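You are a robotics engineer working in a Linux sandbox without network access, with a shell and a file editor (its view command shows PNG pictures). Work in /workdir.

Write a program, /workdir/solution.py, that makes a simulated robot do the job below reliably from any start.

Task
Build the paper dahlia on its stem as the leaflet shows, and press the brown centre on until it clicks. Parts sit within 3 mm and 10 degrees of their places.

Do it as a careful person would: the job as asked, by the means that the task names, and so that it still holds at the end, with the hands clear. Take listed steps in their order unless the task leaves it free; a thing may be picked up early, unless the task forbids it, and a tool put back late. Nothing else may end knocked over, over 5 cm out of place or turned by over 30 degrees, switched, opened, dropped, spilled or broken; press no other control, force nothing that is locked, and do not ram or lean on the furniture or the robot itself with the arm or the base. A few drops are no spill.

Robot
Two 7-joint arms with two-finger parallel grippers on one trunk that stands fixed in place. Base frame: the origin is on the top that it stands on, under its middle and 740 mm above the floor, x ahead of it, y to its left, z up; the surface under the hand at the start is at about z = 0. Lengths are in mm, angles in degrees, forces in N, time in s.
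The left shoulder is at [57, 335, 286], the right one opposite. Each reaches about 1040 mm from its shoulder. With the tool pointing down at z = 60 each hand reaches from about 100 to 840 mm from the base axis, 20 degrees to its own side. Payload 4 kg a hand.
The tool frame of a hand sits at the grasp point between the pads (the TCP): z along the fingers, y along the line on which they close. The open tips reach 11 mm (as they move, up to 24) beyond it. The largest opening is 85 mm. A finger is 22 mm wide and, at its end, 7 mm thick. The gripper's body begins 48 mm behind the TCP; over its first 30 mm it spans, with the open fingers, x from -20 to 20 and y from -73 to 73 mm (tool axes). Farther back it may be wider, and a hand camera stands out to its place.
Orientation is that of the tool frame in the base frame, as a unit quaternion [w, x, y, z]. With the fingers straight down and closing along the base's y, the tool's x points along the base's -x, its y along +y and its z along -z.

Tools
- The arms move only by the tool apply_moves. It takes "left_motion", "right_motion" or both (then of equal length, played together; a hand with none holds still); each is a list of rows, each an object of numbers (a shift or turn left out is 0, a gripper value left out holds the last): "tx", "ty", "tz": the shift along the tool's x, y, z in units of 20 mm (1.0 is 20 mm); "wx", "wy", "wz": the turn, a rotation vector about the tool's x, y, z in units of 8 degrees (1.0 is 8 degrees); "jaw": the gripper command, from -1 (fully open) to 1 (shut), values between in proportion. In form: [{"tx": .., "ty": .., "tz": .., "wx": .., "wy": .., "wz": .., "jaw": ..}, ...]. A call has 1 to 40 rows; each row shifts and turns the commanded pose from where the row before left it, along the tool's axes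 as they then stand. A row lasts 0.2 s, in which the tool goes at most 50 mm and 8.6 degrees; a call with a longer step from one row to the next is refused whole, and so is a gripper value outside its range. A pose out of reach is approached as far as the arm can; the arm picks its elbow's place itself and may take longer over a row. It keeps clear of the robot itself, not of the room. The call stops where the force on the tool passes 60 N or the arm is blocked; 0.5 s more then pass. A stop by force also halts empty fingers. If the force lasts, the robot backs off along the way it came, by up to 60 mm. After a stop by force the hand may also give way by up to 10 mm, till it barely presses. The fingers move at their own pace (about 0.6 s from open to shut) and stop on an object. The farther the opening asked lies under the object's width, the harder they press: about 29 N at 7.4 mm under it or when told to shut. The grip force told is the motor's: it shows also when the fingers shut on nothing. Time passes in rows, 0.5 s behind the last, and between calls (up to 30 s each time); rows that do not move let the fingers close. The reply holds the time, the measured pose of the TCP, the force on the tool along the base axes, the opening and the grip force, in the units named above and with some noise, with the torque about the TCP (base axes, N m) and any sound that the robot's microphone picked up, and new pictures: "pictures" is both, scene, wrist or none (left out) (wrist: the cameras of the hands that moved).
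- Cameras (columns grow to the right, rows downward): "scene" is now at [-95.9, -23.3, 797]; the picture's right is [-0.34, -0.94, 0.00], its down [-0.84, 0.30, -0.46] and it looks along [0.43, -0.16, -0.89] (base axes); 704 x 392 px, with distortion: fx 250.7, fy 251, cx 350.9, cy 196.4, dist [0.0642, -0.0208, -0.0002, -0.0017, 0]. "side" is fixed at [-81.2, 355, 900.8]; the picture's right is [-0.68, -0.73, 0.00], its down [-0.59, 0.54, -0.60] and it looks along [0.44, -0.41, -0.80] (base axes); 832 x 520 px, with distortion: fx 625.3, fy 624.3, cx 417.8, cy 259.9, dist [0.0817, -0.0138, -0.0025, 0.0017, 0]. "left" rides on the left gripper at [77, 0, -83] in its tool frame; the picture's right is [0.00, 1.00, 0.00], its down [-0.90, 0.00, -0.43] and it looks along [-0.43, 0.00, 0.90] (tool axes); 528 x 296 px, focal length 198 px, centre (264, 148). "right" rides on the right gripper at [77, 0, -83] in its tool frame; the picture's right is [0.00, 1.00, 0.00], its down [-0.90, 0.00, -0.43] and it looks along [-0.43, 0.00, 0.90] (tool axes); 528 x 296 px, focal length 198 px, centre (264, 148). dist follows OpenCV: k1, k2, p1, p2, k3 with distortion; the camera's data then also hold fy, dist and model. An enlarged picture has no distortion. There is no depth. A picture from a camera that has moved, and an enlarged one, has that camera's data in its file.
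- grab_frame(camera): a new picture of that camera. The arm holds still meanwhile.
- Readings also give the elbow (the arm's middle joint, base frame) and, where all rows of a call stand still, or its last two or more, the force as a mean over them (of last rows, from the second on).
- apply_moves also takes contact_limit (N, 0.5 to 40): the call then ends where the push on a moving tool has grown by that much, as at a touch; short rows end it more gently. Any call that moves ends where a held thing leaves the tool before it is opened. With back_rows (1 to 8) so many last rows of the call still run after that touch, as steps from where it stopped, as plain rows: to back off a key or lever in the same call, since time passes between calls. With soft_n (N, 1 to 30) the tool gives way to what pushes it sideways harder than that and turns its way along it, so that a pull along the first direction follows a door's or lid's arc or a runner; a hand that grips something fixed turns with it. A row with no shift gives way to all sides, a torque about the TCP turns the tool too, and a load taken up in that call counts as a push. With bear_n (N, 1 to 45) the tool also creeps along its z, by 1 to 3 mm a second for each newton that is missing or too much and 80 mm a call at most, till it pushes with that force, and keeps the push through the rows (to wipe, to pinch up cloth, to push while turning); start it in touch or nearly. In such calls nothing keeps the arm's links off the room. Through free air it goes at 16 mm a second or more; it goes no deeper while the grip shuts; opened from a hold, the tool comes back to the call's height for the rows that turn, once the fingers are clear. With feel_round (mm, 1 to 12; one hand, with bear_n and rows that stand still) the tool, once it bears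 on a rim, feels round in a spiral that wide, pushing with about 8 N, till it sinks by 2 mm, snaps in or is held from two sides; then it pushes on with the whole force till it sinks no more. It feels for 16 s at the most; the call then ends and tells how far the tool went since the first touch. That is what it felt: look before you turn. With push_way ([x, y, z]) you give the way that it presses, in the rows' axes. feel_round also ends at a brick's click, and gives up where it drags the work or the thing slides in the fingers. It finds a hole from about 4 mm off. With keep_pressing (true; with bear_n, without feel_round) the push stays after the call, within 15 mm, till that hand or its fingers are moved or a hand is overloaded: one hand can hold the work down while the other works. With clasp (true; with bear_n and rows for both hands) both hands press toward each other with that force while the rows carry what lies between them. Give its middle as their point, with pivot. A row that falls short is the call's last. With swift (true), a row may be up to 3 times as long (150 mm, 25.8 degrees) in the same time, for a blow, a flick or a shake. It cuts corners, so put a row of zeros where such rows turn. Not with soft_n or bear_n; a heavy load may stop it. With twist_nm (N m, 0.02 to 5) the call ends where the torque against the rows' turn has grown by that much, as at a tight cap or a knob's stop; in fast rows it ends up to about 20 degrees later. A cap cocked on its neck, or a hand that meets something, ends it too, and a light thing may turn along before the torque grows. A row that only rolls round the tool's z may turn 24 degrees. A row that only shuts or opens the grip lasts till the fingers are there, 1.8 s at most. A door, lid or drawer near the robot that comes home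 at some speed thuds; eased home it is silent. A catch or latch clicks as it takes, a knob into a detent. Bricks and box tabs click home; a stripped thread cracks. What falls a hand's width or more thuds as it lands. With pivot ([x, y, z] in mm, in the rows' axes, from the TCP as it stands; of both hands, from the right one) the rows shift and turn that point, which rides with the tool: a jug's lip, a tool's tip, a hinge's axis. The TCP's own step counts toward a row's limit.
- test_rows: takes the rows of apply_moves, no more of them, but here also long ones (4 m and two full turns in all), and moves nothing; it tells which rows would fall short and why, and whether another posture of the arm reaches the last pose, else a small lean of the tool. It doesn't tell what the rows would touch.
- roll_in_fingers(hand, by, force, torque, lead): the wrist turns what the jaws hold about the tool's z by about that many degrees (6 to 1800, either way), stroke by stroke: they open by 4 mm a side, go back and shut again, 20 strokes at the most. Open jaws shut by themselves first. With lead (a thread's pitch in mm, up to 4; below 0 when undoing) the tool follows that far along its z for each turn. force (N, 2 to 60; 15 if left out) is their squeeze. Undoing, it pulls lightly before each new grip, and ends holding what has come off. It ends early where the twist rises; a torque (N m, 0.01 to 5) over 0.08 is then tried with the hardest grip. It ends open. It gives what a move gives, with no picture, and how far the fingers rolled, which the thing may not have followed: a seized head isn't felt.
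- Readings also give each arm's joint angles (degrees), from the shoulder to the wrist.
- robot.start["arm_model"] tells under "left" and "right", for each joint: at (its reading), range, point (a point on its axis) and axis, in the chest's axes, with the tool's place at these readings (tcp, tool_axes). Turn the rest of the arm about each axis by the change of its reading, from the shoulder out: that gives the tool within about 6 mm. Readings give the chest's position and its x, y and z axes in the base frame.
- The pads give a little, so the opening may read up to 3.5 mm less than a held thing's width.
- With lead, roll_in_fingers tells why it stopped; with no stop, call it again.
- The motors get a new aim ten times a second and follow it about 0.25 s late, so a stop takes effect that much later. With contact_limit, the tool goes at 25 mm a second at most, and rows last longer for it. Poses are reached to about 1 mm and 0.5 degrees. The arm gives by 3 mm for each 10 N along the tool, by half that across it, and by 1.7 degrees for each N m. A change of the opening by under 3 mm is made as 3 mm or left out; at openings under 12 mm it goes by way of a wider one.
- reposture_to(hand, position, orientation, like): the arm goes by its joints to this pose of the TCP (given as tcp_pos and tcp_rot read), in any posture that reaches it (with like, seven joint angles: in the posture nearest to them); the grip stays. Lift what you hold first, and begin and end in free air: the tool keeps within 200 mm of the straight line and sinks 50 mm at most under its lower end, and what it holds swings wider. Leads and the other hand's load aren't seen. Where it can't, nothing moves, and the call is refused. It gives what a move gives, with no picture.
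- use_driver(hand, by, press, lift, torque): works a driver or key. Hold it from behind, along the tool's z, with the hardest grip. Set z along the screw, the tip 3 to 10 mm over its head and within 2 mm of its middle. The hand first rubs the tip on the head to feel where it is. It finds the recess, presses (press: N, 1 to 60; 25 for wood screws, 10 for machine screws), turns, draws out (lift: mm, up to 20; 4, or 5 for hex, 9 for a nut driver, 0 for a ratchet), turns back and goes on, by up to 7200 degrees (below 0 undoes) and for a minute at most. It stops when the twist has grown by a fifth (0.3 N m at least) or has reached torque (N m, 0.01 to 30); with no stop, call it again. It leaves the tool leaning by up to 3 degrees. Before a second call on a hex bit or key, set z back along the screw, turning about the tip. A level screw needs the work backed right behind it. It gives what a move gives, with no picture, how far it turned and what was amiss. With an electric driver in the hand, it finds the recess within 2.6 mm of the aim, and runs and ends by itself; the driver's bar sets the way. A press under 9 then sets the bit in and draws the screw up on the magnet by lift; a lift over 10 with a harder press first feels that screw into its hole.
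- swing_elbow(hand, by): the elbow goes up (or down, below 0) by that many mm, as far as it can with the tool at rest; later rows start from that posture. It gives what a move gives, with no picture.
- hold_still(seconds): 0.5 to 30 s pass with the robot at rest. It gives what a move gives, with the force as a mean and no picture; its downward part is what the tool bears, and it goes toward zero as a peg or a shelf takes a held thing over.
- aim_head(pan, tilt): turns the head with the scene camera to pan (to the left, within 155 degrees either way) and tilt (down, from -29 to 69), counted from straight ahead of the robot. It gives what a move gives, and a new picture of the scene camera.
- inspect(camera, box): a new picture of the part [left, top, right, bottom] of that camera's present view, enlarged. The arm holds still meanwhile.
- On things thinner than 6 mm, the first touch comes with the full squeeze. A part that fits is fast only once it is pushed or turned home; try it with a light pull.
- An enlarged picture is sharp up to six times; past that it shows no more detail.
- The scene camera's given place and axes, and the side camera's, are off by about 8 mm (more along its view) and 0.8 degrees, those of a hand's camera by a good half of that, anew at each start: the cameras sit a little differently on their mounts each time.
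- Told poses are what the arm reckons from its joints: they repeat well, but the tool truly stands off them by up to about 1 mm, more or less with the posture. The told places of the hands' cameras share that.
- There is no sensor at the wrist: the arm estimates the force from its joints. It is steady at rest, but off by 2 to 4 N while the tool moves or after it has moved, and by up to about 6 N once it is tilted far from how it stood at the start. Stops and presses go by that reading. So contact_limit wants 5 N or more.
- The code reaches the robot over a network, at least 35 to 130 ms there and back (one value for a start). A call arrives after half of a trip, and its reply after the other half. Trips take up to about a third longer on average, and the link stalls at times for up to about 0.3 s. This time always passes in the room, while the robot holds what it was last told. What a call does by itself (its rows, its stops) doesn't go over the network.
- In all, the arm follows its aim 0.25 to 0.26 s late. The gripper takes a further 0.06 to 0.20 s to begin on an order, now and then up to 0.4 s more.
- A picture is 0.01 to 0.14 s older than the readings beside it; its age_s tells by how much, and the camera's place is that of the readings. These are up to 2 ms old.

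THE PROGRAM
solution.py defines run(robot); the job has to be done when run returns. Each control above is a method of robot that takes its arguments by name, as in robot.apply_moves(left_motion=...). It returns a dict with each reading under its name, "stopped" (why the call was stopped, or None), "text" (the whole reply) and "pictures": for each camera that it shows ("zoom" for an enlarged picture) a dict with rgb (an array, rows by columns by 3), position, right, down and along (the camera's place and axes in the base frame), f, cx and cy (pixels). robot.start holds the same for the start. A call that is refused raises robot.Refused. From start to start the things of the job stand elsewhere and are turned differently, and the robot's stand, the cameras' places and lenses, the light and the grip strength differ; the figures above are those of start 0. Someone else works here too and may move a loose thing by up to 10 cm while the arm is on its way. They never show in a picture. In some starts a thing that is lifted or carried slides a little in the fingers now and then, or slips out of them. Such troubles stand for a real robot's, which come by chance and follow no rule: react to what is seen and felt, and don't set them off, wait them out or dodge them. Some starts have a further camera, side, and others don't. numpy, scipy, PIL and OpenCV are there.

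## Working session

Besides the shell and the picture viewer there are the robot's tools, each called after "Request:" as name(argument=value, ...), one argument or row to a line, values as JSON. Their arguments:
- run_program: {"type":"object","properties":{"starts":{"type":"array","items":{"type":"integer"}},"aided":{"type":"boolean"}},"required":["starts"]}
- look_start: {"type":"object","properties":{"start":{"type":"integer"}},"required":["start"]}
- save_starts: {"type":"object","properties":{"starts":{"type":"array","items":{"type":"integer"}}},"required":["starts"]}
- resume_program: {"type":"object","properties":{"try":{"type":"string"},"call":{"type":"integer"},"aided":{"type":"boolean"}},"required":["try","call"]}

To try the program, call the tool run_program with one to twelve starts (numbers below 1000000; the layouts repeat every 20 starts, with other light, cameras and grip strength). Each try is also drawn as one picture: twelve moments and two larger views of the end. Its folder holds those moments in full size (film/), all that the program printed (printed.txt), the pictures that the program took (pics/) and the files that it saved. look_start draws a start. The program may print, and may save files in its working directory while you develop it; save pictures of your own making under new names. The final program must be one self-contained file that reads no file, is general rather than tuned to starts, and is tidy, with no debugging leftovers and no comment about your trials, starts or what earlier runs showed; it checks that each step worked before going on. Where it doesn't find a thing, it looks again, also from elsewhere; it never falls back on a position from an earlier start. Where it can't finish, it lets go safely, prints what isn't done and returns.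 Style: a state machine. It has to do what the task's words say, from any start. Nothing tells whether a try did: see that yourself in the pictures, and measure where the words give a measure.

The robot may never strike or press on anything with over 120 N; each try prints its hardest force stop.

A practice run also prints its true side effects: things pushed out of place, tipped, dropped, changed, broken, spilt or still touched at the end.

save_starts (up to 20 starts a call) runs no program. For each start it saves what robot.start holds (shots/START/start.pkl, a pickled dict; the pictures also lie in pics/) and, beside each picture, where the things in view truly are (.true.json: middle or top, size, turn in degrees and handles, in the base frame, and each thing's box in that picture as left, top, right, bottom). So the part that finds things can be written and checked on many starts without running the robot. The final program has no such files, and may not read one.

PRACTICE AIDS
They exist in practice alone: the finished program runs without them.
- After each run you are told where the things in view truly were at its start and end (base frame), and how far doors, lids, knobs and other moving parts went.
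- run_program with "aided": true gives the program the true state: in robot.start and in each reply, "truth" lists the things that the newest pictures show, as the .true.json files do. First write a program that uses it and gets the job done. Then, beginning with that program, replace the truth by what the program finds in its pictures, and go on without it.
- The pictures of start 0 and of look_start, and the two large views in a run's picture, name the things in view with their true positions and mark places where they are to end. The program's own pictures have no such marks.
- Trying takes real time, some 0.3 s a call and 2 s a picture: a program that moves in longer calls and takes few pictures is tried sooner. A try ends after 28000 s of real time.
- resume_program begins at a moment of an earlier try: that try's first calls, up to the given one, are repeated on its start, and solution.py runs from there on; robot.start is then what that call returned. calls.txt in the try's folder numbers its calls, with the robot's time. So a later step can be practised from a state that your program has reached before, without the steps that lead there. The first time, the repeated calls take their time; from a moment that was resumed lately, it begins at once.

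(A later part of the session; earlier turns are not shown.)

Request:
run_program(
  starts=[220,221,222,223,224,225,226,227,228,229],
  aided=false,
)

```text
start 220: the program ran to its end; ended at 667 s after 510 calls; force stops 0; side effects: none; picture: runs/051_start220/film.png
truly, at the start (base frame, mm): calyx middle [235.0, -197.0, 14.0], turned 175.0 degrees; largest petal ring middle [415.0, 152.0, 16.0], turned -90.0 degrees; large petal ring middle [422.0, -237.0, 20.0], turned -90.0 degrees; medium petal ring middle [234.0, 262.0, 24.0], turned -35.0 degrees; small petal ring middle [501.0, 302.0, 25.0], turned 64.0 degrees; stamen ring middle [152.0, -311.0, 12.0], turned 20.0 degrees; flower centre middle [244.0, 120.0, 23.0], turned -56.0 degrees; dahlia leaflet middle [640.0, -28.0, 133.0], turned -88.0 degrees; dahlia stem stand middle [315.0, -25.0, 86.0], turned -90.0 degrees; dahlia project board middle [360.0, -25.0, 5.0], turned -90.0 degrees
truly, at the end (base frame, mm): calyx middle [315.0, -26.0, 99.0], turned 151.0 degrees; largest petal ring middle [313.0, -27.0, 110.0], turned -141.0 degrees; large petal ring middle [317.0, -24.0, 125.0], turned 12.0 degrees; medium petal ring middle [315.0, -25.0, 139.0], turned -30.0 degrees; small petal ring middle [315.0, -25.0, 150.0], turned -30.0 degrees; stamen ring middle [315.0, -25.0, 156.0], turned -126.0 degrees; flower centre middle [315.0, -25.0, 168.0], turned -22.0 degrees
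The dahlia is built and its centre has clicked on.

start 221: the program ran to its end; ended at 692 s after 546 calls; force stops 0; side effects: none; picture: runs/051_start221/film.png
truly, at the start (base frame, mm): calyx middle [242.0, -314.0, 14.0], turned -177.0 degrees; largest petal ring middle [415.0, 102.0, 16.0], turned -90.0 degrees; large petal ring middle [443.0, -264.0, 20.0], turned 95.0 degrees; medium petal ring middle [319.0, 256.0, 24.0], turned -96.0 degrees; small petal ring middle [200.0, 78.0, 22.0], turned -44.0 degrees; stamen ring middle [234.0, -426.0, 21.0], turned -118.0 degrees; flower centre middle [491.0, 215.0, 23.0], turned 5.0 degrees; dahlia leaflet middle [644.0, -98.0, 133.0], turned -91.0 degrees; dahlia stem stand middle [315.0, -75.0, 86.0], turned -90.0 degrees; dahlia project board middle [360.0, -75.0, 5.0], turned -90.0 degrees
truly, at the end (base frame, mm): calyx middle [315.0, -75.0, 99.0], turned 151.0 degrees; largest petal ring middle [312.0, -75.0, 110.0], turned 168.0 degrees; large petal ring middle [313.0, -74.0, 125.0], turned 167.0 degrees; medium petal ring middle [315.0, -75.0, 139.0], turned 150.0 degrees; small petal ring middle [315.0, -75.0, 150.0], turned 89.0 degrees; stamen ring middle [314.0, -75.0, 156.0], turned 18.0 degrees; flower centre middle [315.0, -75.0, 168.0], turned -88.0 degrees
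The dahlia is built and its centre has clicked on.

start 222: the program ran to its end; ended at 694 s after 537 calls; force stops 0; side effects: none; picture: runs/051_start222/film.png
truly, at the start (base frame, mm): calyx middle [197.0, -232.0, 14.0], turned 94.0 degrees; largest petal ring middle [365.0, 202.0, 16.0], turned -90.0 degrees; large petal ring middle [372.0, -187.0, 20.0], turned -90.0 degrees; medium petal ring middle [200.0, 331.0, 24.0], turned 16.0 degrees; small petal ring middle [220.0, 175.0, 25.0], turned -90.0 degrees; stamen ring middle [200.0, -340.0, 21.0], turned -95.0 degrees; flower centre middle [447.0, 329.0, 23.0], turned -56.0 degrees; dahlia leaflet middle [584.0, 60.0, 133.0], turned -90.0 degrees; dahlia stem stand middle [265.0, 25.0, 86.0], turned -90.0 degrees; dahlia project board middle [310.0, 25.0, 5.0], turned -90.0 degrees
truly, at the end (base frame, mm): calyx middle [265.0, 25.0, 99.0], turned 90.0 degrees; largest petal ring middle [262.0, 26.0, 110.0], turned 167.0 degrees; large petal ring middle [267.0, 26.0, 125.0], turned 12.0 degrees; medium petal ring middle [265.0, 25.0, 139.0], turned 30.0 degrees; small petal ring middle [265.0, 25.0, 150.0], turned -90.0 degrees; stamen ring middle [265.0, 25.0, 156.0], turned -126.0 degrees; flower centre middle [265.0, 25.0, 168.0], turned -133.0 degrees
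calyx, lift: the left arm was stopped: stopped in row 5 (left hand): the held thing left the tool; the commanded pose is now the measured one
calyx, grasp: it has moved
The dahlia is built and its centre has clicked on.

start 223: the program ran to its end; ended at 732 s after 552 calls; force stops 0; side effects: none; picture: runs/051_start223/film.png
truly, at the start (base frame, mm): calyx middle [199.0, -260.0, 11.0], turned -53.0 degrees; largest petal ring middle [415.0, 102.0, 16.0], turned -90.0 degrees; large petal ring middle [404.0, -276.0, 20.0], turned 10.0 degrees; medium petal ring middle [214.0, 255.0, 24.0], turned 51.0 degrees; small petal ring middle [270.0, 75.0, 25.0], turned -90.0 degrees; stamen ring middle [230.0, -429.0, 21.0], turned -70.0 degrees; flower centre middle [501.0, 234.0, 23.0], turned 116.0 degrees; dahlia leaflet middle [638.0, -61.0, 133.0], turned -91.0 degrees; dahlia stem stand middle [315.0, -75.0, 86.0], turned -90.0 degrees; dahlia project board middle [360.0, -75.0, 5.0], turned -90.0 degrees
truly, at the end (base frame, mm): calyx middle [315.0, -75.0, 99.0], turned 150.0 degrees; largest petal ring middle [313.0, -76.0, 110.0], turned -142.0 degrees; large petal ring middle [314.0, -72.0, 125.0], turned 115.0 degrees; medium petal ring middle [315.0, -75.0, 139.0], turned 89.0 degrees; small petal ring middle [314.0, -75.0, 150.0], turned -31.0 degrees; stamen ring middle [315.0, -75.0, 156.0], turned 91.0 degrees; flower centre middle [315.0, -75.0, 168.0], turned 23.0 degrees
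largest petal ring, grasp: it has moved
The dahlia is built and its centre has clicked on.

start 224: the program ran to its end; ended at 730 s after 558 calls; force stops 0; side effects: none; picture: runs/051_start224/film.png
truly, at the start (base frame, mm): calyx middle [245.0, -298.0, 14.0], turned -18.0 degrees; largest petal ring middle [415.0, 52.0, 16.0], turned -90.0 degrees; large petal ring middle [430.0, -286.0, 20.0], turned 95.0 degrees; medium petal ring middle [250.0, 230.0, 24.0], turned 61.0 degrees; small petal ring middle [226.0, 3.0, 25.0], turned -174.0 degrees; stamen ring middle [196.0, -458.0, 15.0], turned 94.0 degrees; flower centre middle [506.0, 223.0, 23.0], turned 166.0 degrees; dahlia stem stand middle [315.0, -125.0, 86.0], turned -90.0 degrees; dahlia project board middle [360.0, -125.0, 5.0], turned -90.0 degrees; dahlia leaflet middle [648.0, -137.0, 133.0], turned -90.0 degrees
truly, at the end (base frame, mm): calyx middle [315.0, -125.0, 99.0], turned -30.0 degrees; largest petal ring middle [313.0, -126.0, 110.0], turned -141.0 degrees; large petal ring middle [313.0, -124.0, 125.0], turned 166.0 degrees; medium petal ring middle [315.0, -125.0, 139.0], turned 90.0 degrees; small petal ring middle [315.0, -125.0, 150.0], turned -150.0 degrees; stamen ring middle [315.0, -125.0, 156.0], turned 163.0 degrees; flower centre middle [315.0, -125.0, 168.0], turned 64.0 degrees
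The dahlia is built and its centre has clicked on.

start 225: the program ran to its end; ended at 664 s after 517 calls; force stops 0; side effects: none; picture: runs/051_start225/film.png
truly, at the start (base frame, mm): calyx middle [243.0, -180.0, 14.0], turned 58.0 degrees; largest petal ring middle [446.0, 140.0, 16.0], turned 179.0 degrees; large petal ring middle [448.0, -240.0, 20.0], turned -84.0 degrees; medium petal ring middle [241.0, 368.0, 18.0], turned 66.0 degrees; small petal ring middle [288.0, 218.0, 25.0], turned 59.0 degrees; stamen ring middle [262.0, -366.0, 21.0], turned 95.0 degrees; flower centre middle [452.0, 252.0, 23.0], turned 6.0 degrees; dahlia leaflet middle [643.0, 28.0, 133.0], turned -91.0 degrees; dahlia stem stand middle [315.0, -25.0, 86.0], turned -90.0 degrees; dahlia project board middle [360.0, -25.0, 5.0], turned -90.0 degrees
truly, at the end (base frame, mm): calyx middle [315.0, -25.0, 99.0], turned 31.0 degrees; largest petal ring middle [314.0, -22.0, 110.0], turned 116.0 degrees; large petal ring middle [317.0, -24.0, 125.0], turned 13.0 degrees; medium petal ring middle [315.0, -25.0, 139.0], turned -89.0 degrees; small petal ring middle [315.0, -25.0, 150.0], turned -30.0 degrees; stamen ring middle [315.0, -25.0, 156.0], turned -126.0 degrees; flower centre middle [315.0, -25.0, 168.0], turned -79.0 degrees
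The dahlia is built and its centre has clicked on.

start 226: the program ran to its end; ended at 609 s after 503 calls; force stops 0; side effects: none; picture: runs/051_start226/film.png
truly, at the start (base frame, mm): calyx middle [265.0, -187.0, 14.0], turned -172.0 degrees; largest petal ring middle [415.0, 152.0, 16.0], turned -90.0 degrees; large petal ring middle [455.0, -208.0, 20.0], turned -91.0 degrees; medium petal ring middle [246.0, 319.0, 24.0], turned -18.0 degrees; small petal ring middle [233.0, 115.0, 25.0], turned -34.0 degrees; stamen ring middle [240.0, -317.0, 21.0], turned -132.0 degrees; flower centre middle [477.0, 304.0, 23.0], turned -37.0 degrees; dahlia leaflet middle [641.0, -57.0, 133.0], turned -89.0 degrees; dahlia stem stand middle [315.0, -25.0, 86.0], turned -90.0 degrees; dahlia project board middle [360.0, -25.0, 5.0], turned -90.0 degrees
truly, at the end (base frame, mm): calyx middle [314.0, -25.0, 99.0], turned 150.0 degrees; largest petal ring middle [312.0, -27.0, 110.0], turned -142.0 degrees; large petal ring middle [317.0, -24.0, 125.0], turned 10.0 degrees; medium petal ring middle [314.0, -25.0, 139.0], turned 29.0 degrees; small petal ring middle [315.0, -25.0, 150.0], turned -28.0 degrees; stamen ring middle [314.0, -25.0, 156.0], turned -163.0 degrees; flower centre middle [315.0, -25.0, 168.0], turned -142.0 degrees
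The dahlia is built and its centre has clicked on.

start 227: the program ran to its end; ended at 650 s after 516 calls; force stops 0; side effects: none; picture: runs/051_start227/film.png
truly, at the start (base frame, mm): calyx middle [275.0, -206.0, 14.0], turned -164.0 degrees; largest petal ring middle [415.0, 152.0, 16.0], turned -90.0 degrees; large petal ring middle [422.0, -237.0, 20.0], turned -90.0 degrees; medium petal ring middle [241.0, 344.0, 24.0], turned 127.0 degrees; small petal ring middle [229.0, 179.0, 25.0], turned 144.0 degrees; stamen ring middle [225.0, -371.0, 21.0], turned -105.0 degrees; flower centre middle [449.0, 274.0, 23.0], turned -54.0 degrees; dahlia leaflet middle [629.0, -10.0, 133.0], turned -91.0 degrees; dahlia project board middle [360.0, -25.0, 5.0], turned -90.0 degrees; dahlia stem stand middle [315.0, -25.0, 86.0], turned -90.0 degrees
truly, at the end (base frame, mm): calyx middle [314.0, -25.0, 99.0], turned 151.0 degrees; largest petal ring middle [312.0, -24.0, 110.0], turned 168.0 degrees; large petal ring middle [317.0, -24.0, 125.0], turned 12.0 degrees; medium petal ring middle [315.0, -25.0, 139.0], turned 152.0 degrees; small petal ring middle [315.0, -24.0, 150.0], turned 151.0 degrees; stamen ring middle [315.0, -25.0, 156.0], turned -161.0 degrees; flower centre middle [315.0, -25.0, 168.0], turned -144.0 degrees
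largest petal ring, grasp: it has moved
The dahlia is built and its centre has clicked on.

start 228: the program ran to its end; ended at 681 s after 527 calls; force stops 0; side effects: none; picture: runs/051_start228/film.png
truly, at the start (base frame, mm): calyx middle [208.0, -204.0, 14.0], turned -80.0 degrees; largest petal ring middle [415.0, 152.0, 16.0], turned -90.0 degrees; large petal ring middle [444.0, -192.0, 20.0], turned 5.0 degrees; medium petal ring middle [310.0, 362.0, 19.0], turned -175.0 degrees; small petal ring middle [270.0, 125.0, 25.0], turned -90.0 degrees; stamen ring middle [291.0, -344.0, 21.0], turned -91.0 degrees; flower centre middle [383.0, 273.0, 23.0], turned 75.0 degrees; dahlia stem stand middle [315.0, -25.0, 86.0], turned -90.0 degrees; dahlia project board middle [360.0, -25.0, 5.0], turned -90.0 degrees; dahlia leaflet middle [640.0, -22.0, 133.0], turned -92.0 degrees
truly, at the end (base frame, mm): calyx middle [315.0, -25.0, 99.0], turned -149.0 degrees; largest petal ring middle [312.0, -24.0, 110.0], turned 168.0 degrees; large petal ring middle [316.0, -22.0, 125.0], turned 64.0 degrees; medium petal ring middle [315.0, -25.0, 139.0], turned 89.0 degrees; small petal ring middle [315.0, -25.0, 150.0], turned -27.0 degrees; stamen ring middle [315.0, -24.0, 156.0], turned 18.0 degrees; flower centre middle [315.0, -25.0, 168.0], turned -17.0 degrees
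The dahlia is built and its centre has clicked on.

start 229: the program ran to its end; ended at 690 s after 532 calls; force stops 0; side effects: none; picture: runs/051_start229/film.png
truly, at the start (base frame, mm): calyx middle [252.0, -164.0, 14.0], turned -13.0 degrees; largest petal ring middle [412.0, 144.0, 16.0], turned 92.0 degrees; large petal ring middle [422.0, -237.0, 20.0], turned -90.0 degrees; medium petal ring middle [251.0, 282.0, 24.0], turned 167.0 degrees; small petal ring middle [241.0, 144.0, 25.0], turned 95.0 degrees; stamen ring middle [196.0, -306.0, 15.0], turned 158.0 degrees; flower centre middle [477.0, 298.0, 23.0], turned -164.0 degrees; dahlia leaflet middle [630.0, -24.0, 133.0], turned -91.0 degrees; dahlia project board middle [360.0, -25.0, 5.0], turned -90.0 degrees; dahlia stem stand middle [315.0, -25.0, 86.0], turned -90.0 degrees
truly, at the end (base frame, mm): calyx middle [315.0, -25.0, 99.0], turned -29.0 degrees; largest petal ring middle [318.0, -24.0, 110.0], turned 15.0 degrees; large petal ring middle [317.0, -24.0, 125.0], turned 13.0 degrees; medium petal ring middle [315.0, -25.0, 139.0], turned -149.0 degrees; small petal ring middle [315.0, -25.0, 150.0], turned 90.0 degrees; stamen ring middle [315.0, -24.0, 156.0], turned 126.0 degrees; flower centre middle [315.0, -25.0, 168.0], turned 92.0 degrees
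The dahlia is built and its centre has clicked on.
```

View /workdir/runs/051_start222/film.png

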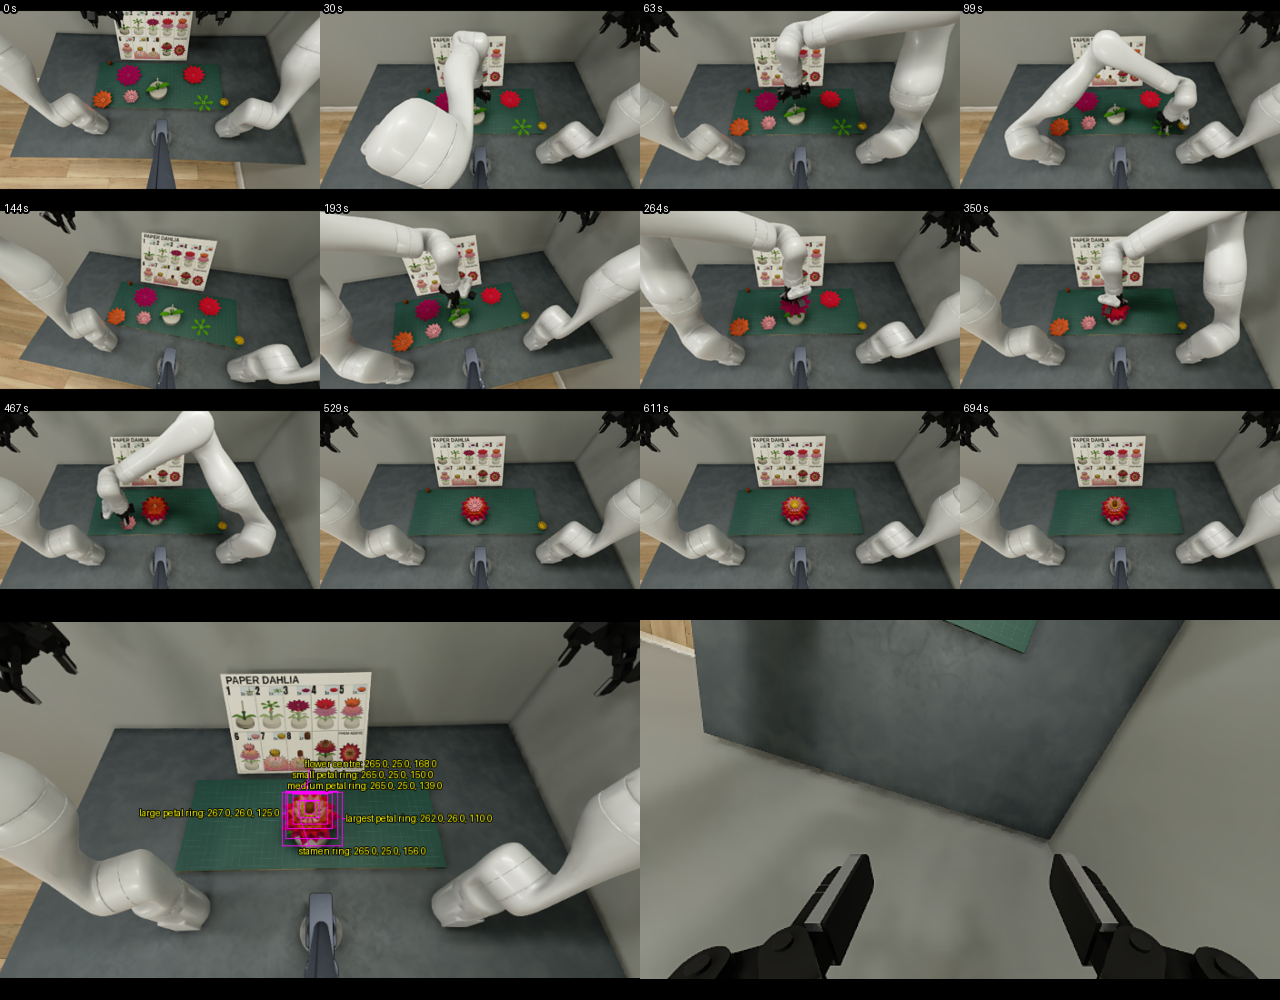

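```bash
cd /workdir; cmp main.py solution.py && md5sum solution.py; ls runs/051_start222; cat runs/051_start222/printed.txt
```

```text
e5b4b2c8c14a25515943e5130c372365  solution.py
calls.txt
film
film.png
pics
printed.txt
solution.py
calyx, lift: the left arm was stopped: stopped in row 5 (left hand): the held thing left the tool; the commanded pose is now the measured one
calyx, grasp: it has moved
The dahlia is built and its centre has clicked on.
```

Request:
run_program(
  starts=[230,231,232,233,234,235,236,237,238,239],
  aided=false,
)

```text
start 230: the program ran to its end; ended at 657 s after 540 calls; force stops 0; side effects: none; picture: runs/052_start230/film.png
truly, at the start (base frame, mm): calyx middle [192.0, -276.0, 14.0], turned -7.0 degrees; largest petal ring middle [365.0, 52.0, 16.0], turned -90.0 degrees; large petal ring middle [372.0, -337.0, 20.0], turned -90.0 degrees; medium petal ring middle [251.0, 230.0, 24.0], turned 2.0 degrees; small petal ring middle [220.0, 25.0, 25.0], turned -90.0 degrees; stamen ring middle [252.0, -436.0, 21.0], turned 94.0 degrees; flower centre middle [356.0, 242.0, 23.0], turned -4.0 degrees; dahlia leaflet middle [584.0, -143.0, 133.0], turned -88.0 degrees; dahlia stem stand middle [265.0, -125.0, 86.0], turned -90.0 degrees; dahlia project board middle [310.0, -125.0, 5.0], turned -90.0 degrees
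truly, at the end (base frame, mm): calyx middle [265.0, -125.0, 99.0], turned -89.0 degrees; largest petal ring middle [262.0, -126.0, 110.0], turned -142.0 degrees; large petal ring middle [268.0, -124.0, 125.0], turned 13.0 degrees; medium petal ring middle [265.0, -125.0, 139.0], turned 30.0 degrees; small petal ring middle [264.0, -125.0, 150.0], turned -30.0 degrees; stamen ring middle [265.0, -125.0, 156.0], turned -126.0 degrees; flower centre middle [265.0, -125.0, 168.0], turned -29.0 degrees
brown centre, align: the left arm was stopped: stopped in row 9 (left hand): the held thing left the tool; the commanded pose is now the measured one
The dahlia is built and its centre has clicked on.

start 231: the program ran to its end; ended at 620 s after 500 calls; force stops 0; side effects: none; picture: runs/052_start231/film.png
truly, at the start (base frame, mm): calyx middle [246.0, -233.0, 14.0], turned -11.0 degrees; largest petal ring middle [427.0, 112.0, 16.0], turned -173.0 degrees; large petal ring middle [452.0, -247.0, 20.0], turned 180.0 degrees; medium petal ring middle [235.0, 305.0, 21.0], turned 179.0 degrees; small petal ring middle [203.0, 88.0, 23.0], turned -163.0 degrees; stamen ring middle [229.0, -368.0, 21.0], turned -89.0 degrees; flower centre middle [373.0, 248.0, 23.0], turned 175.0 degrees; dahlia leaflet middle [638.0, -64.0, 133.0], turned -92.0 degrees; dahlia stem stand middle [315.0, -75.0, 86.0], turned -90.0 degrees; dahlia project board middle [360.0, -75.0, 5.0], turned -90.0 degrees
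truly, at the end (base frame, mm): calyx middle [315.0, -75.0, 99.0], turned -28.0 degrees; largest petal ring middle [314.0, -72.0, 110.0], turned 117.0 degrees; large petal ring middle [315.0, -77.0, 125.0], turned -90.0 degrees; medium petal ring middle [315.0, -75.0, 139.0], turned 29.0 degrees; small petal ring middle [315.0, -75.0, 150.0], turned -91.0 degrees; stamen ring middle [315.0, -74.0, 156.0], turned 54.0 degrees; flower centre middle [315.0, -75.0, 168.0], turned 82.0 degrees
The dahlia is built and its centre has clicked on.

start 232: the program ran to its end; ended at 667 s after 536 calls; force stops 0; side effects: none; picture: runs/052_start232/film.png
truly, at the start (base frame, mm): calyx middle [254.0, -299.0, 14.0], turned 116.0 degrees; largest petal ring middle [415.0, 52.0, 16.0], turned -90.0 degrees; large petal ring middle [433.0, -321.0, 20.0], turned 151.0 degrees; medium petal ring middle [243.0, 204.0, 24.0], turned 54.0 degrees; small petal ring middle [211.0, 16.0, 25.0], turned 102.0 degrees; stamen ring middle [215.0, -434.0, 21.0], turned 159.0 degrees; flower centre middle [464.0, 241.0, 23.0], turned -15.0 degrees; dahlia stem stand middle [315.0, -125.0, 86.0], turned -90.0 degrees; dahlia project board middle [360.0, -125.0, 5.0], turned -90.0 degrees; dahlia leaflet middle [639.0, -149.0, 133.0], turned -90.0 degrees
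truly, at the end (base frame, mm): calyx middle [315.0, -125.0, 99.0], turned 90.0 degrees; largest petal ring middle [313.0, -127.0, 110.0], turned -142.0 degrees; large petal ring middle [313.0, -127.0, 125.0], turned -141.0 degrees; medium petal ring middle [315.0, -125.0, 139.0], turned 91.0 degrees; small petal ring middle [315.0, -125.0, 150.0], turned 91.0 degrees; stamen ring middle [315.0, -125.0, 156.0], turned -53.0 degrees; flower centre middle [315.0, -125.0, 168.0], turned -113.0 degrees
large petal ring, grasp: it has moved
The dahlia is built and its centre has clicked on.

start 233: the program ran to its end; ended at 781 s after 599 calls; force stops 0; side effects: none; picture: runs/052_start233/film.png
truly, at the start (base frame, mm): calyx middle [259.0, -186.0, 14.0], turned 149.0 degrees; largest petal ring middle [415.0, 152.0, 16.0], turned -90.0 degrees; large petal ring middle [422.0, -237.0, 20.0], turned -90.0 degrees; medium petal ring middle [202.0, 289.0, 22.0], turned 59.0 degrees; small petal ring middle [280.0, 124.0, 25.0], turned -90.0 degrees; stamen ring middle [224.0, -304.0, 21.0], turned 71.0 degrees; flower centre middle [508.0, 283.0, 23.0], turned 116.0 degrees; dahlia leaflet middle [631.0, -37.0, 133.0], turned -88.0 degrees; dahlia stem stand middle [315.0, -25.0, 86.0], turned -90.0 degrees; dahlia project board middle [360.0, -25.0, 5.0], turned -90.0 degrees
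truly, at the end (base frame, mm): calyx middle [315.0, -25.0, 99.0], turned 90.0 degrees; largest petal ring middle [312.0, -24.0, 110.0], turned 163.0 degrees; large petal ring middle [317.0, -27.0, 125.0], turned -41.0 degrees; medium petal ring middle [315.0, -25.0, 139.0], turned -150.0 degrees; small petal ring middle [315.0, -25.0, 150.0], turned -30.0 degrees; stamen ring middle [315.0, -25.0, 156.0], turned 53.0 degrees; flower centre middle [315.0, -25.0, 168.0], turned 11.0 degrees
large petal ring, lift: the right arm was stopped: stopped in row 5 (right hand): the held thing left the tool; the commanded pose is now the measured one
large petal ring, align: the right arm was stopped: stopped in row 8 (right hand): the held thing left the tool; the commanded pose is now the measured one
small petal ring, grasp: it has moved
The dahlia is built and its centre has clicked on.

start 234: the program ran to its end; ended at 670 s after 508 calls; force stops 0; side effects: none; picture: runs/052_start234/film.png
truly, at the start (base frame, mm): calyx middle [250.0, -138.0, 14.0], turned 36.0 degrees; largest petal ring middle [415.0, 202.0, 16.0], turned -90.0 degrees; large petal ring middle [422.0, -187.0, 20.0], turned -90.0 degrees; medium petal ring middle [231.0, 337.0, 24.0], turned 71.0 degrees; small petal ring middle [230.0, 174.0, 25.0], turned 1.0 degrees; stamen ring middle [262.0, -282.0, 21.0], turned -88.0 degrees; flower centre middle [454.0, 323.0, 23.0], turned 21.0 degrees; dahlia leaflet middle [636.0, -34.0, 133.0], turned -91.0 degrees; dahlia stem stand middle [315.0, 25.0, 86.0], turned -90.0 degrees; dahlia project board middle [360.0, 25.0, 5.0], turned -90.0 degrees
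truly, at the end (base frame, mm): calyx middle [314.0, 25.0, 99.0], turned 89.0 degrees; largest petal ring middle [312.0, 26.0, 110.0], turned 165.0 degrees; large petal ring middle [317.0, 26.0, 125.0], turned 12.0 degrees; medium petal ring middle [314.0, 25.0, 139.0], turned 89.0 degrees; small petal ring middle [315.0, 25.0, 150.0], turned 29.0 degrees; stamen ring middle [315.0, 25.0, 156.0], turned -126.0 degrees; flower centre middle [315.0, 25.0, 168.0], turned -70.0 degrees
The dahlia is built and its centre has clicked on.

start 235: the program ran to its end; ended at 622 s after 479 calls; force stops 0; side effects: none; picture: runs/052_start235/film.png
truly, at the start (base frame, mm): calyx middle [208.0, -195.0, 14.0], turned 84.0 degrees; largest petal ring middle [415.0, 152.0, 16.0], turned -90.0 degrees; large petal ring middle [436.0, -244.0, 20.0], turned -172.0 degrees; medium petal ring middle [224.0, 261.0, 24.0], turned 104.0 degrees; small petal ring middle [270.0, 125.0, 25.0], turned -90.0 degrees; stamen ring middle [238.0, -383.0, 21.0], turned -33.0 degrees; flower centre middle [372.0, 332.0, 23.0], turned -26.0 degrees; dahlia leaflet middle [638.0, -47.0, 133.0], turned -90.0 degrees; dahlia stem stand middle [315.0, -25.0, 86.0], turned -90.0 degrees; dahlia project board middle [360.0, -25.0, 5.0], turned -90.0 degrees
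truly, at the end (base frame, mm): calyx middle [315.0, -25.0, 99.0], turned 31.0 degrees; largest petal ring middle [313.0, -27.0, 110.0], turned -140.0 degrees; large petal ring middle [315.0, -28.0, 125.0], turned -90.0 degrees; medium petal ring middle [315.0, -25.0, 139.0], turned 150.0 degrees; small petal ring middle [315.0, -25.0, 150.0], turned -30.0 degrees; stamen ring middle [314.0, -25.0, 156.0], turned 90.0 degrees; flower centre middle [315.0, -25.0, 168.0], turned -130.0 degrees
The dahlia is built and its centre has clicked on.

start 236: the program ran to its end; ended at 852 s after 630 calls; force stops 0; side effects: none; picture: runs/052_start236/film.png
truly, at the start (base frame, mm): calyx middle [225.0, 15.0, 14.0], turned -5.0 degrees; largest petal ring middle [415.0, 52.0, 16.0], turned -90.0 degrees; large petal ring middle [422.0, -337.0, 20.0], turned -90.0 degrees; medium petal ring middle [294.0, 262.0, 19.0], turned 176.0 degrees; small petal ring middle [425.0, 233.0, 25.0], turned -95.0 degrees; stamen ring middle [282.0, -478.0, 21.0], turned 75.0 degrees; flower centre middle [264.0, 107.0, 23.0], turned 156.0 degrees; dahlia stem stand middle [315.0, -125.0, 86.0], turned -90.0 degrees; dahlia leaflet middle [628.0, -109.0, 133.0], turned -92.0 degrees; dahlia project board middle [360.0, -125.0, 5.0], turned -90.0 degrees
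truly, at the end (base frame, mm): calyx middle [315.0, -125.0, 99.0], turned -29.0 degrees; largest petal ring middle [313.0, -127.0, 110.0], turned -142.0 degrees; large petal ring middle [316.0, -123.0, 125.0], turned 65.0 degrees; medium petal ring middle [315.0, -125.0, 139.0], turned 31.0 degrees; small petal ring middle [315.0, -125.0, 150.0], turned 151.0 degrees; stamen ring middle [315.0, -125.0, 156.0], turned -161.0 degrees; flower centre middle [315.0, -125.0, 168.0], turned 88.0 degrees
large petal ring, align: the right arm was stopped: stopped in row 1 (right hand): the held thing left the tool; the commanded pose is now the measured one
medium petal ring, align: the left arm was stopped: stopped in row 21 (left hand): the held thing left the tool; the commanded pose is now the measured one
The dahlia is built and its centre has clicked on.

start 237: the program ran to its end; ended at 751 s after 574 calls; force stops 0; side effects: none; picture: runs/052_start237/film.png
truly, at the start (base frame, mm): calyx middle [205.0, -184.0, 13.0], turned -17.0 degrees; largest petal ring middle [415.0, 152.0, 16.0], turned -90.0 degrees; large petal ring middle [422.0, -237.0, 20.0], turned -90.0 degrees; medium petal ring middle [259.0, 338.0, 24.0], turned -61.0 degrees; small petal ring middle [226.0, 161.0, 25.0], turned -142.0 degrees; stamen ring middle [202.0, -318.0, 18.0], turned -105.0 degrees; flower centre middle [457.0, 299.0, 23.0], turned -78.0 degrees; dahlia stem stand middle [315.0, -25.0, 86.0], turned -90.0 degrees; dahlia project board middle [360.0, -25.0, 5.0], turned -90.0 degrees; dahlia leaflet middle [629.0, 11.0, 133.0], turned -90.0 degrees
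truly, at the end (base frame, mm): calyx middle [315.0, -25.0, 99.0], turned -31.0 degrees; largest petal ring middle [313.0, -27.0, 110.0], turned -142.0 degrees; large petal ring middle [317.0, -24.0, 125.0], turned 9.0 degrees; medium petal ring middle [315.0, -25.0, 139.0], turned -30.0 degrees; small petal ring middle [315.0, -25.0, 150.0], turned -89.0 degrees; stamen ring middle [315.0, -25.0, 156.0], turned -21.0 degrees; flower centre middle [315.0, -25.0, 168.0], turned -179.0 degrees
stamen ring, grasp: it has moved
The dahlia is built and its centre has clicked on.

start 238: the program ran to its end; ended at 742 s after 547 calls; force stops 0; side effects: none; picture: runs/052_start238/film.png
truly, at the start (base frame, mm): calyx middle [191.0, -152.0, 14.0], turned 28.0 degrees; largest petal ring middle [365.0, 202.0, 16.0], turned -90.0 degrees; large petal ring middle [390.0, -156.0, 20.0], turned 108.0 degrees; medium petal ring middle [232.0, 393.0, 24.0], turned 71.0 degrees; small petal ring middle [204.0, 197.0, 25.0], turned -170.0 degrees; stamen ring middle [165.0, -283.0, 21.0], turned 33.0 degrees; flower centre middle [137.0, 83.0, 12.0], turned 72.0 degrees; dahlia leaflet middle [594.0, 50.0, 133.0], turned -91.0 degrees; dahlia stem stand middle [265.0, 25.0, 86.0], turned -90.0 degrees; dahlia project board middle [310.0, 25.0, 5.0], turned -90.0 degrees
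truly, at the end (base frame, mm): calyx middle [264.0, 25.0, 99.0], turned 32.0 degrees; largest petal ring middle [263.0, 23.0, 110.0], turned -141.0 degrees; large petal ring middle [262.0, 26.0, 125.0], turned 168.0 degrees; medium petal ring middle [265.0, 26.0, 139.0], turned -89.0 degrees; small petal ring middle [265.0, 26.0, 150.0], turned -150.0 degrees; stamen ring middle [265.0, 25.0, 156.0], turned -90.0 degrees; flower centre middle [265.0, 25.0, 168.0], turned 119.0 degrees
largest petal ring, grasp: it has moved
The dahlia is built and its centre has clicked on.

start 239: the program ran to its end; ended at 728 s after 568 calls; force stops 0; side effects: none; picture: runs/052_start239/film.png
truly, at the start (base frame, mm): calyx middle [375.0, -364.0, 14.0], turned 155.0 degrees; largest petal ring middle [415.0, 152.0, 16.0], turned -90.0 degrees; large petal ring middle [447.0, -208.0, 20.0], turned -179.0 degrees; medium petal ring middle [204.0, 247.0, 22.0], turned 87.0 degrees; small petal ring middle [270.0, 125.0, 25.0], turned -90.0 degrees; stamen ring middle [195.0, -333.0, 15.0], turned 74.0 degrees; flower centre middle [496.0, 300.0, 23.0], turned 89.0 degrees; dahlia leaflet middle [632.0, -14.0, 133.0], turned -91.0 degrees; dahlia stem stand middle [315.0, -25.0, 86.0], turned -90.0 degrees; dahlia project board middle [360.0, -25.0, 5.0], turned -90.0 degrees
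truly, at the end (base frame, mm): calyx middle [315.0, -24.0, 99.0], turned -93.0 degrees; largest petal ring middle [312.0, -26.0, 110.0], turned -141.0 degrees; large petal ring middle [315.0, -27.0, 125.0], turned -91.0 degrees; medium petal ring middle [315.0, -24.0, 139.0], turned -91.0 degrees; small petal ring middle [315.0, -24.0, 150.0], turned -31.0 degrees; stamen ring middle [315.0, -25.0, 156.0], turned 53.0 degrees; flower centre middle [315.0, -25.0, 168.0], turned -17.0 degrees
The dahlia is built and its centre has clicked on.
```

View /workdir/runs/052_start236/film.png

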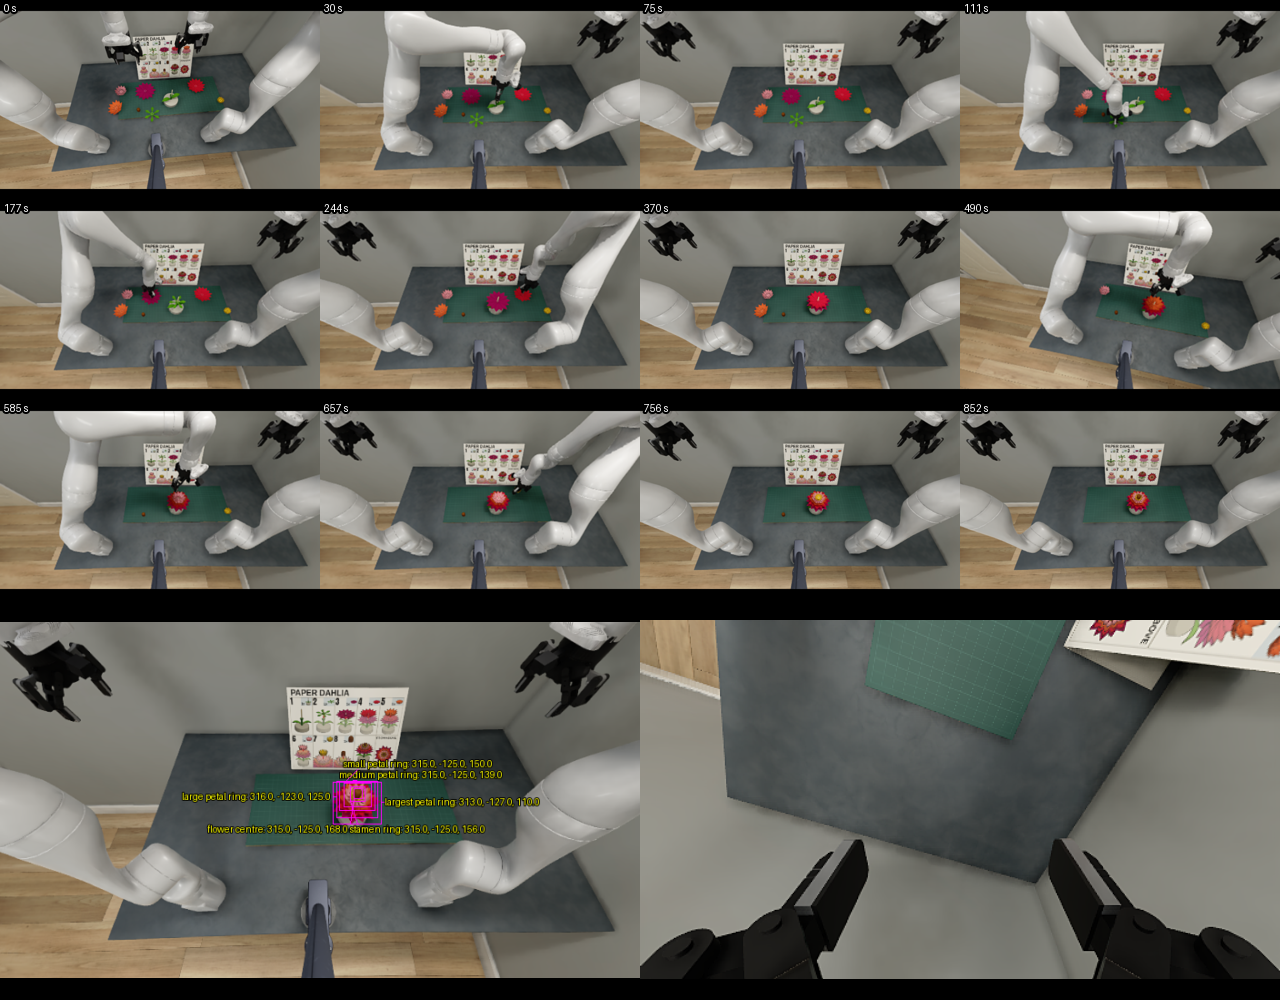

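```bash
cd /workdir; md5sum solution.py runs/052_start239/solution.py runs/051_start220/solution.py; echo slips; grep -c -e 'left the tool' -e 'left the fingers' runs/05[12]_start2*/printed.txt | grep -v ':0'; echo moved; grep -c 'has moved' runs/05[12]_start2*/printed.txt | grep -v ':0'; echo other; cat runs/05[12]_start2*/printed.txt | grep -v -e 'left the tool' -e 'has moved' | sort | uniq -c; grep -n '#' solution.py | grep -v -e '-----' | head -30
```

```text
e5b4b2c8c14a25515943e5130c372365  solution.py
e5b4b2c8c14a25515943e5130c372365  runs/052_start239/solution.py
e5b4b2c8c14a25515943e5130c372365  runs/051_start220/solution.py
slips
runs/051_start222/printed.txt:1
runs/052_start230/printed.txt:1
runs/052_start233/printed.txt:2
runs/052_start236/printed.txt:2
moved
runs/051_start222/printed.txt:1
runs/051_start223/printed.txt:1
runs/051_start227/printed.txt:1
runs/052_start232/printed.txt:1
runs/052_start233/printed.txt:1
runs/052_start237/printed.txt:1
runs/052_start238/printed.txt:1
other
     20 The dahlia is built and its centre has clicked on.
17:# Geometry
115:# The kit
244:# Seeing
594:# The table
743:# The arms
744:#
745:# A hand's pose has its origin at the TCP, z towards the wrist and y along the closing line.
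953:# The job
```

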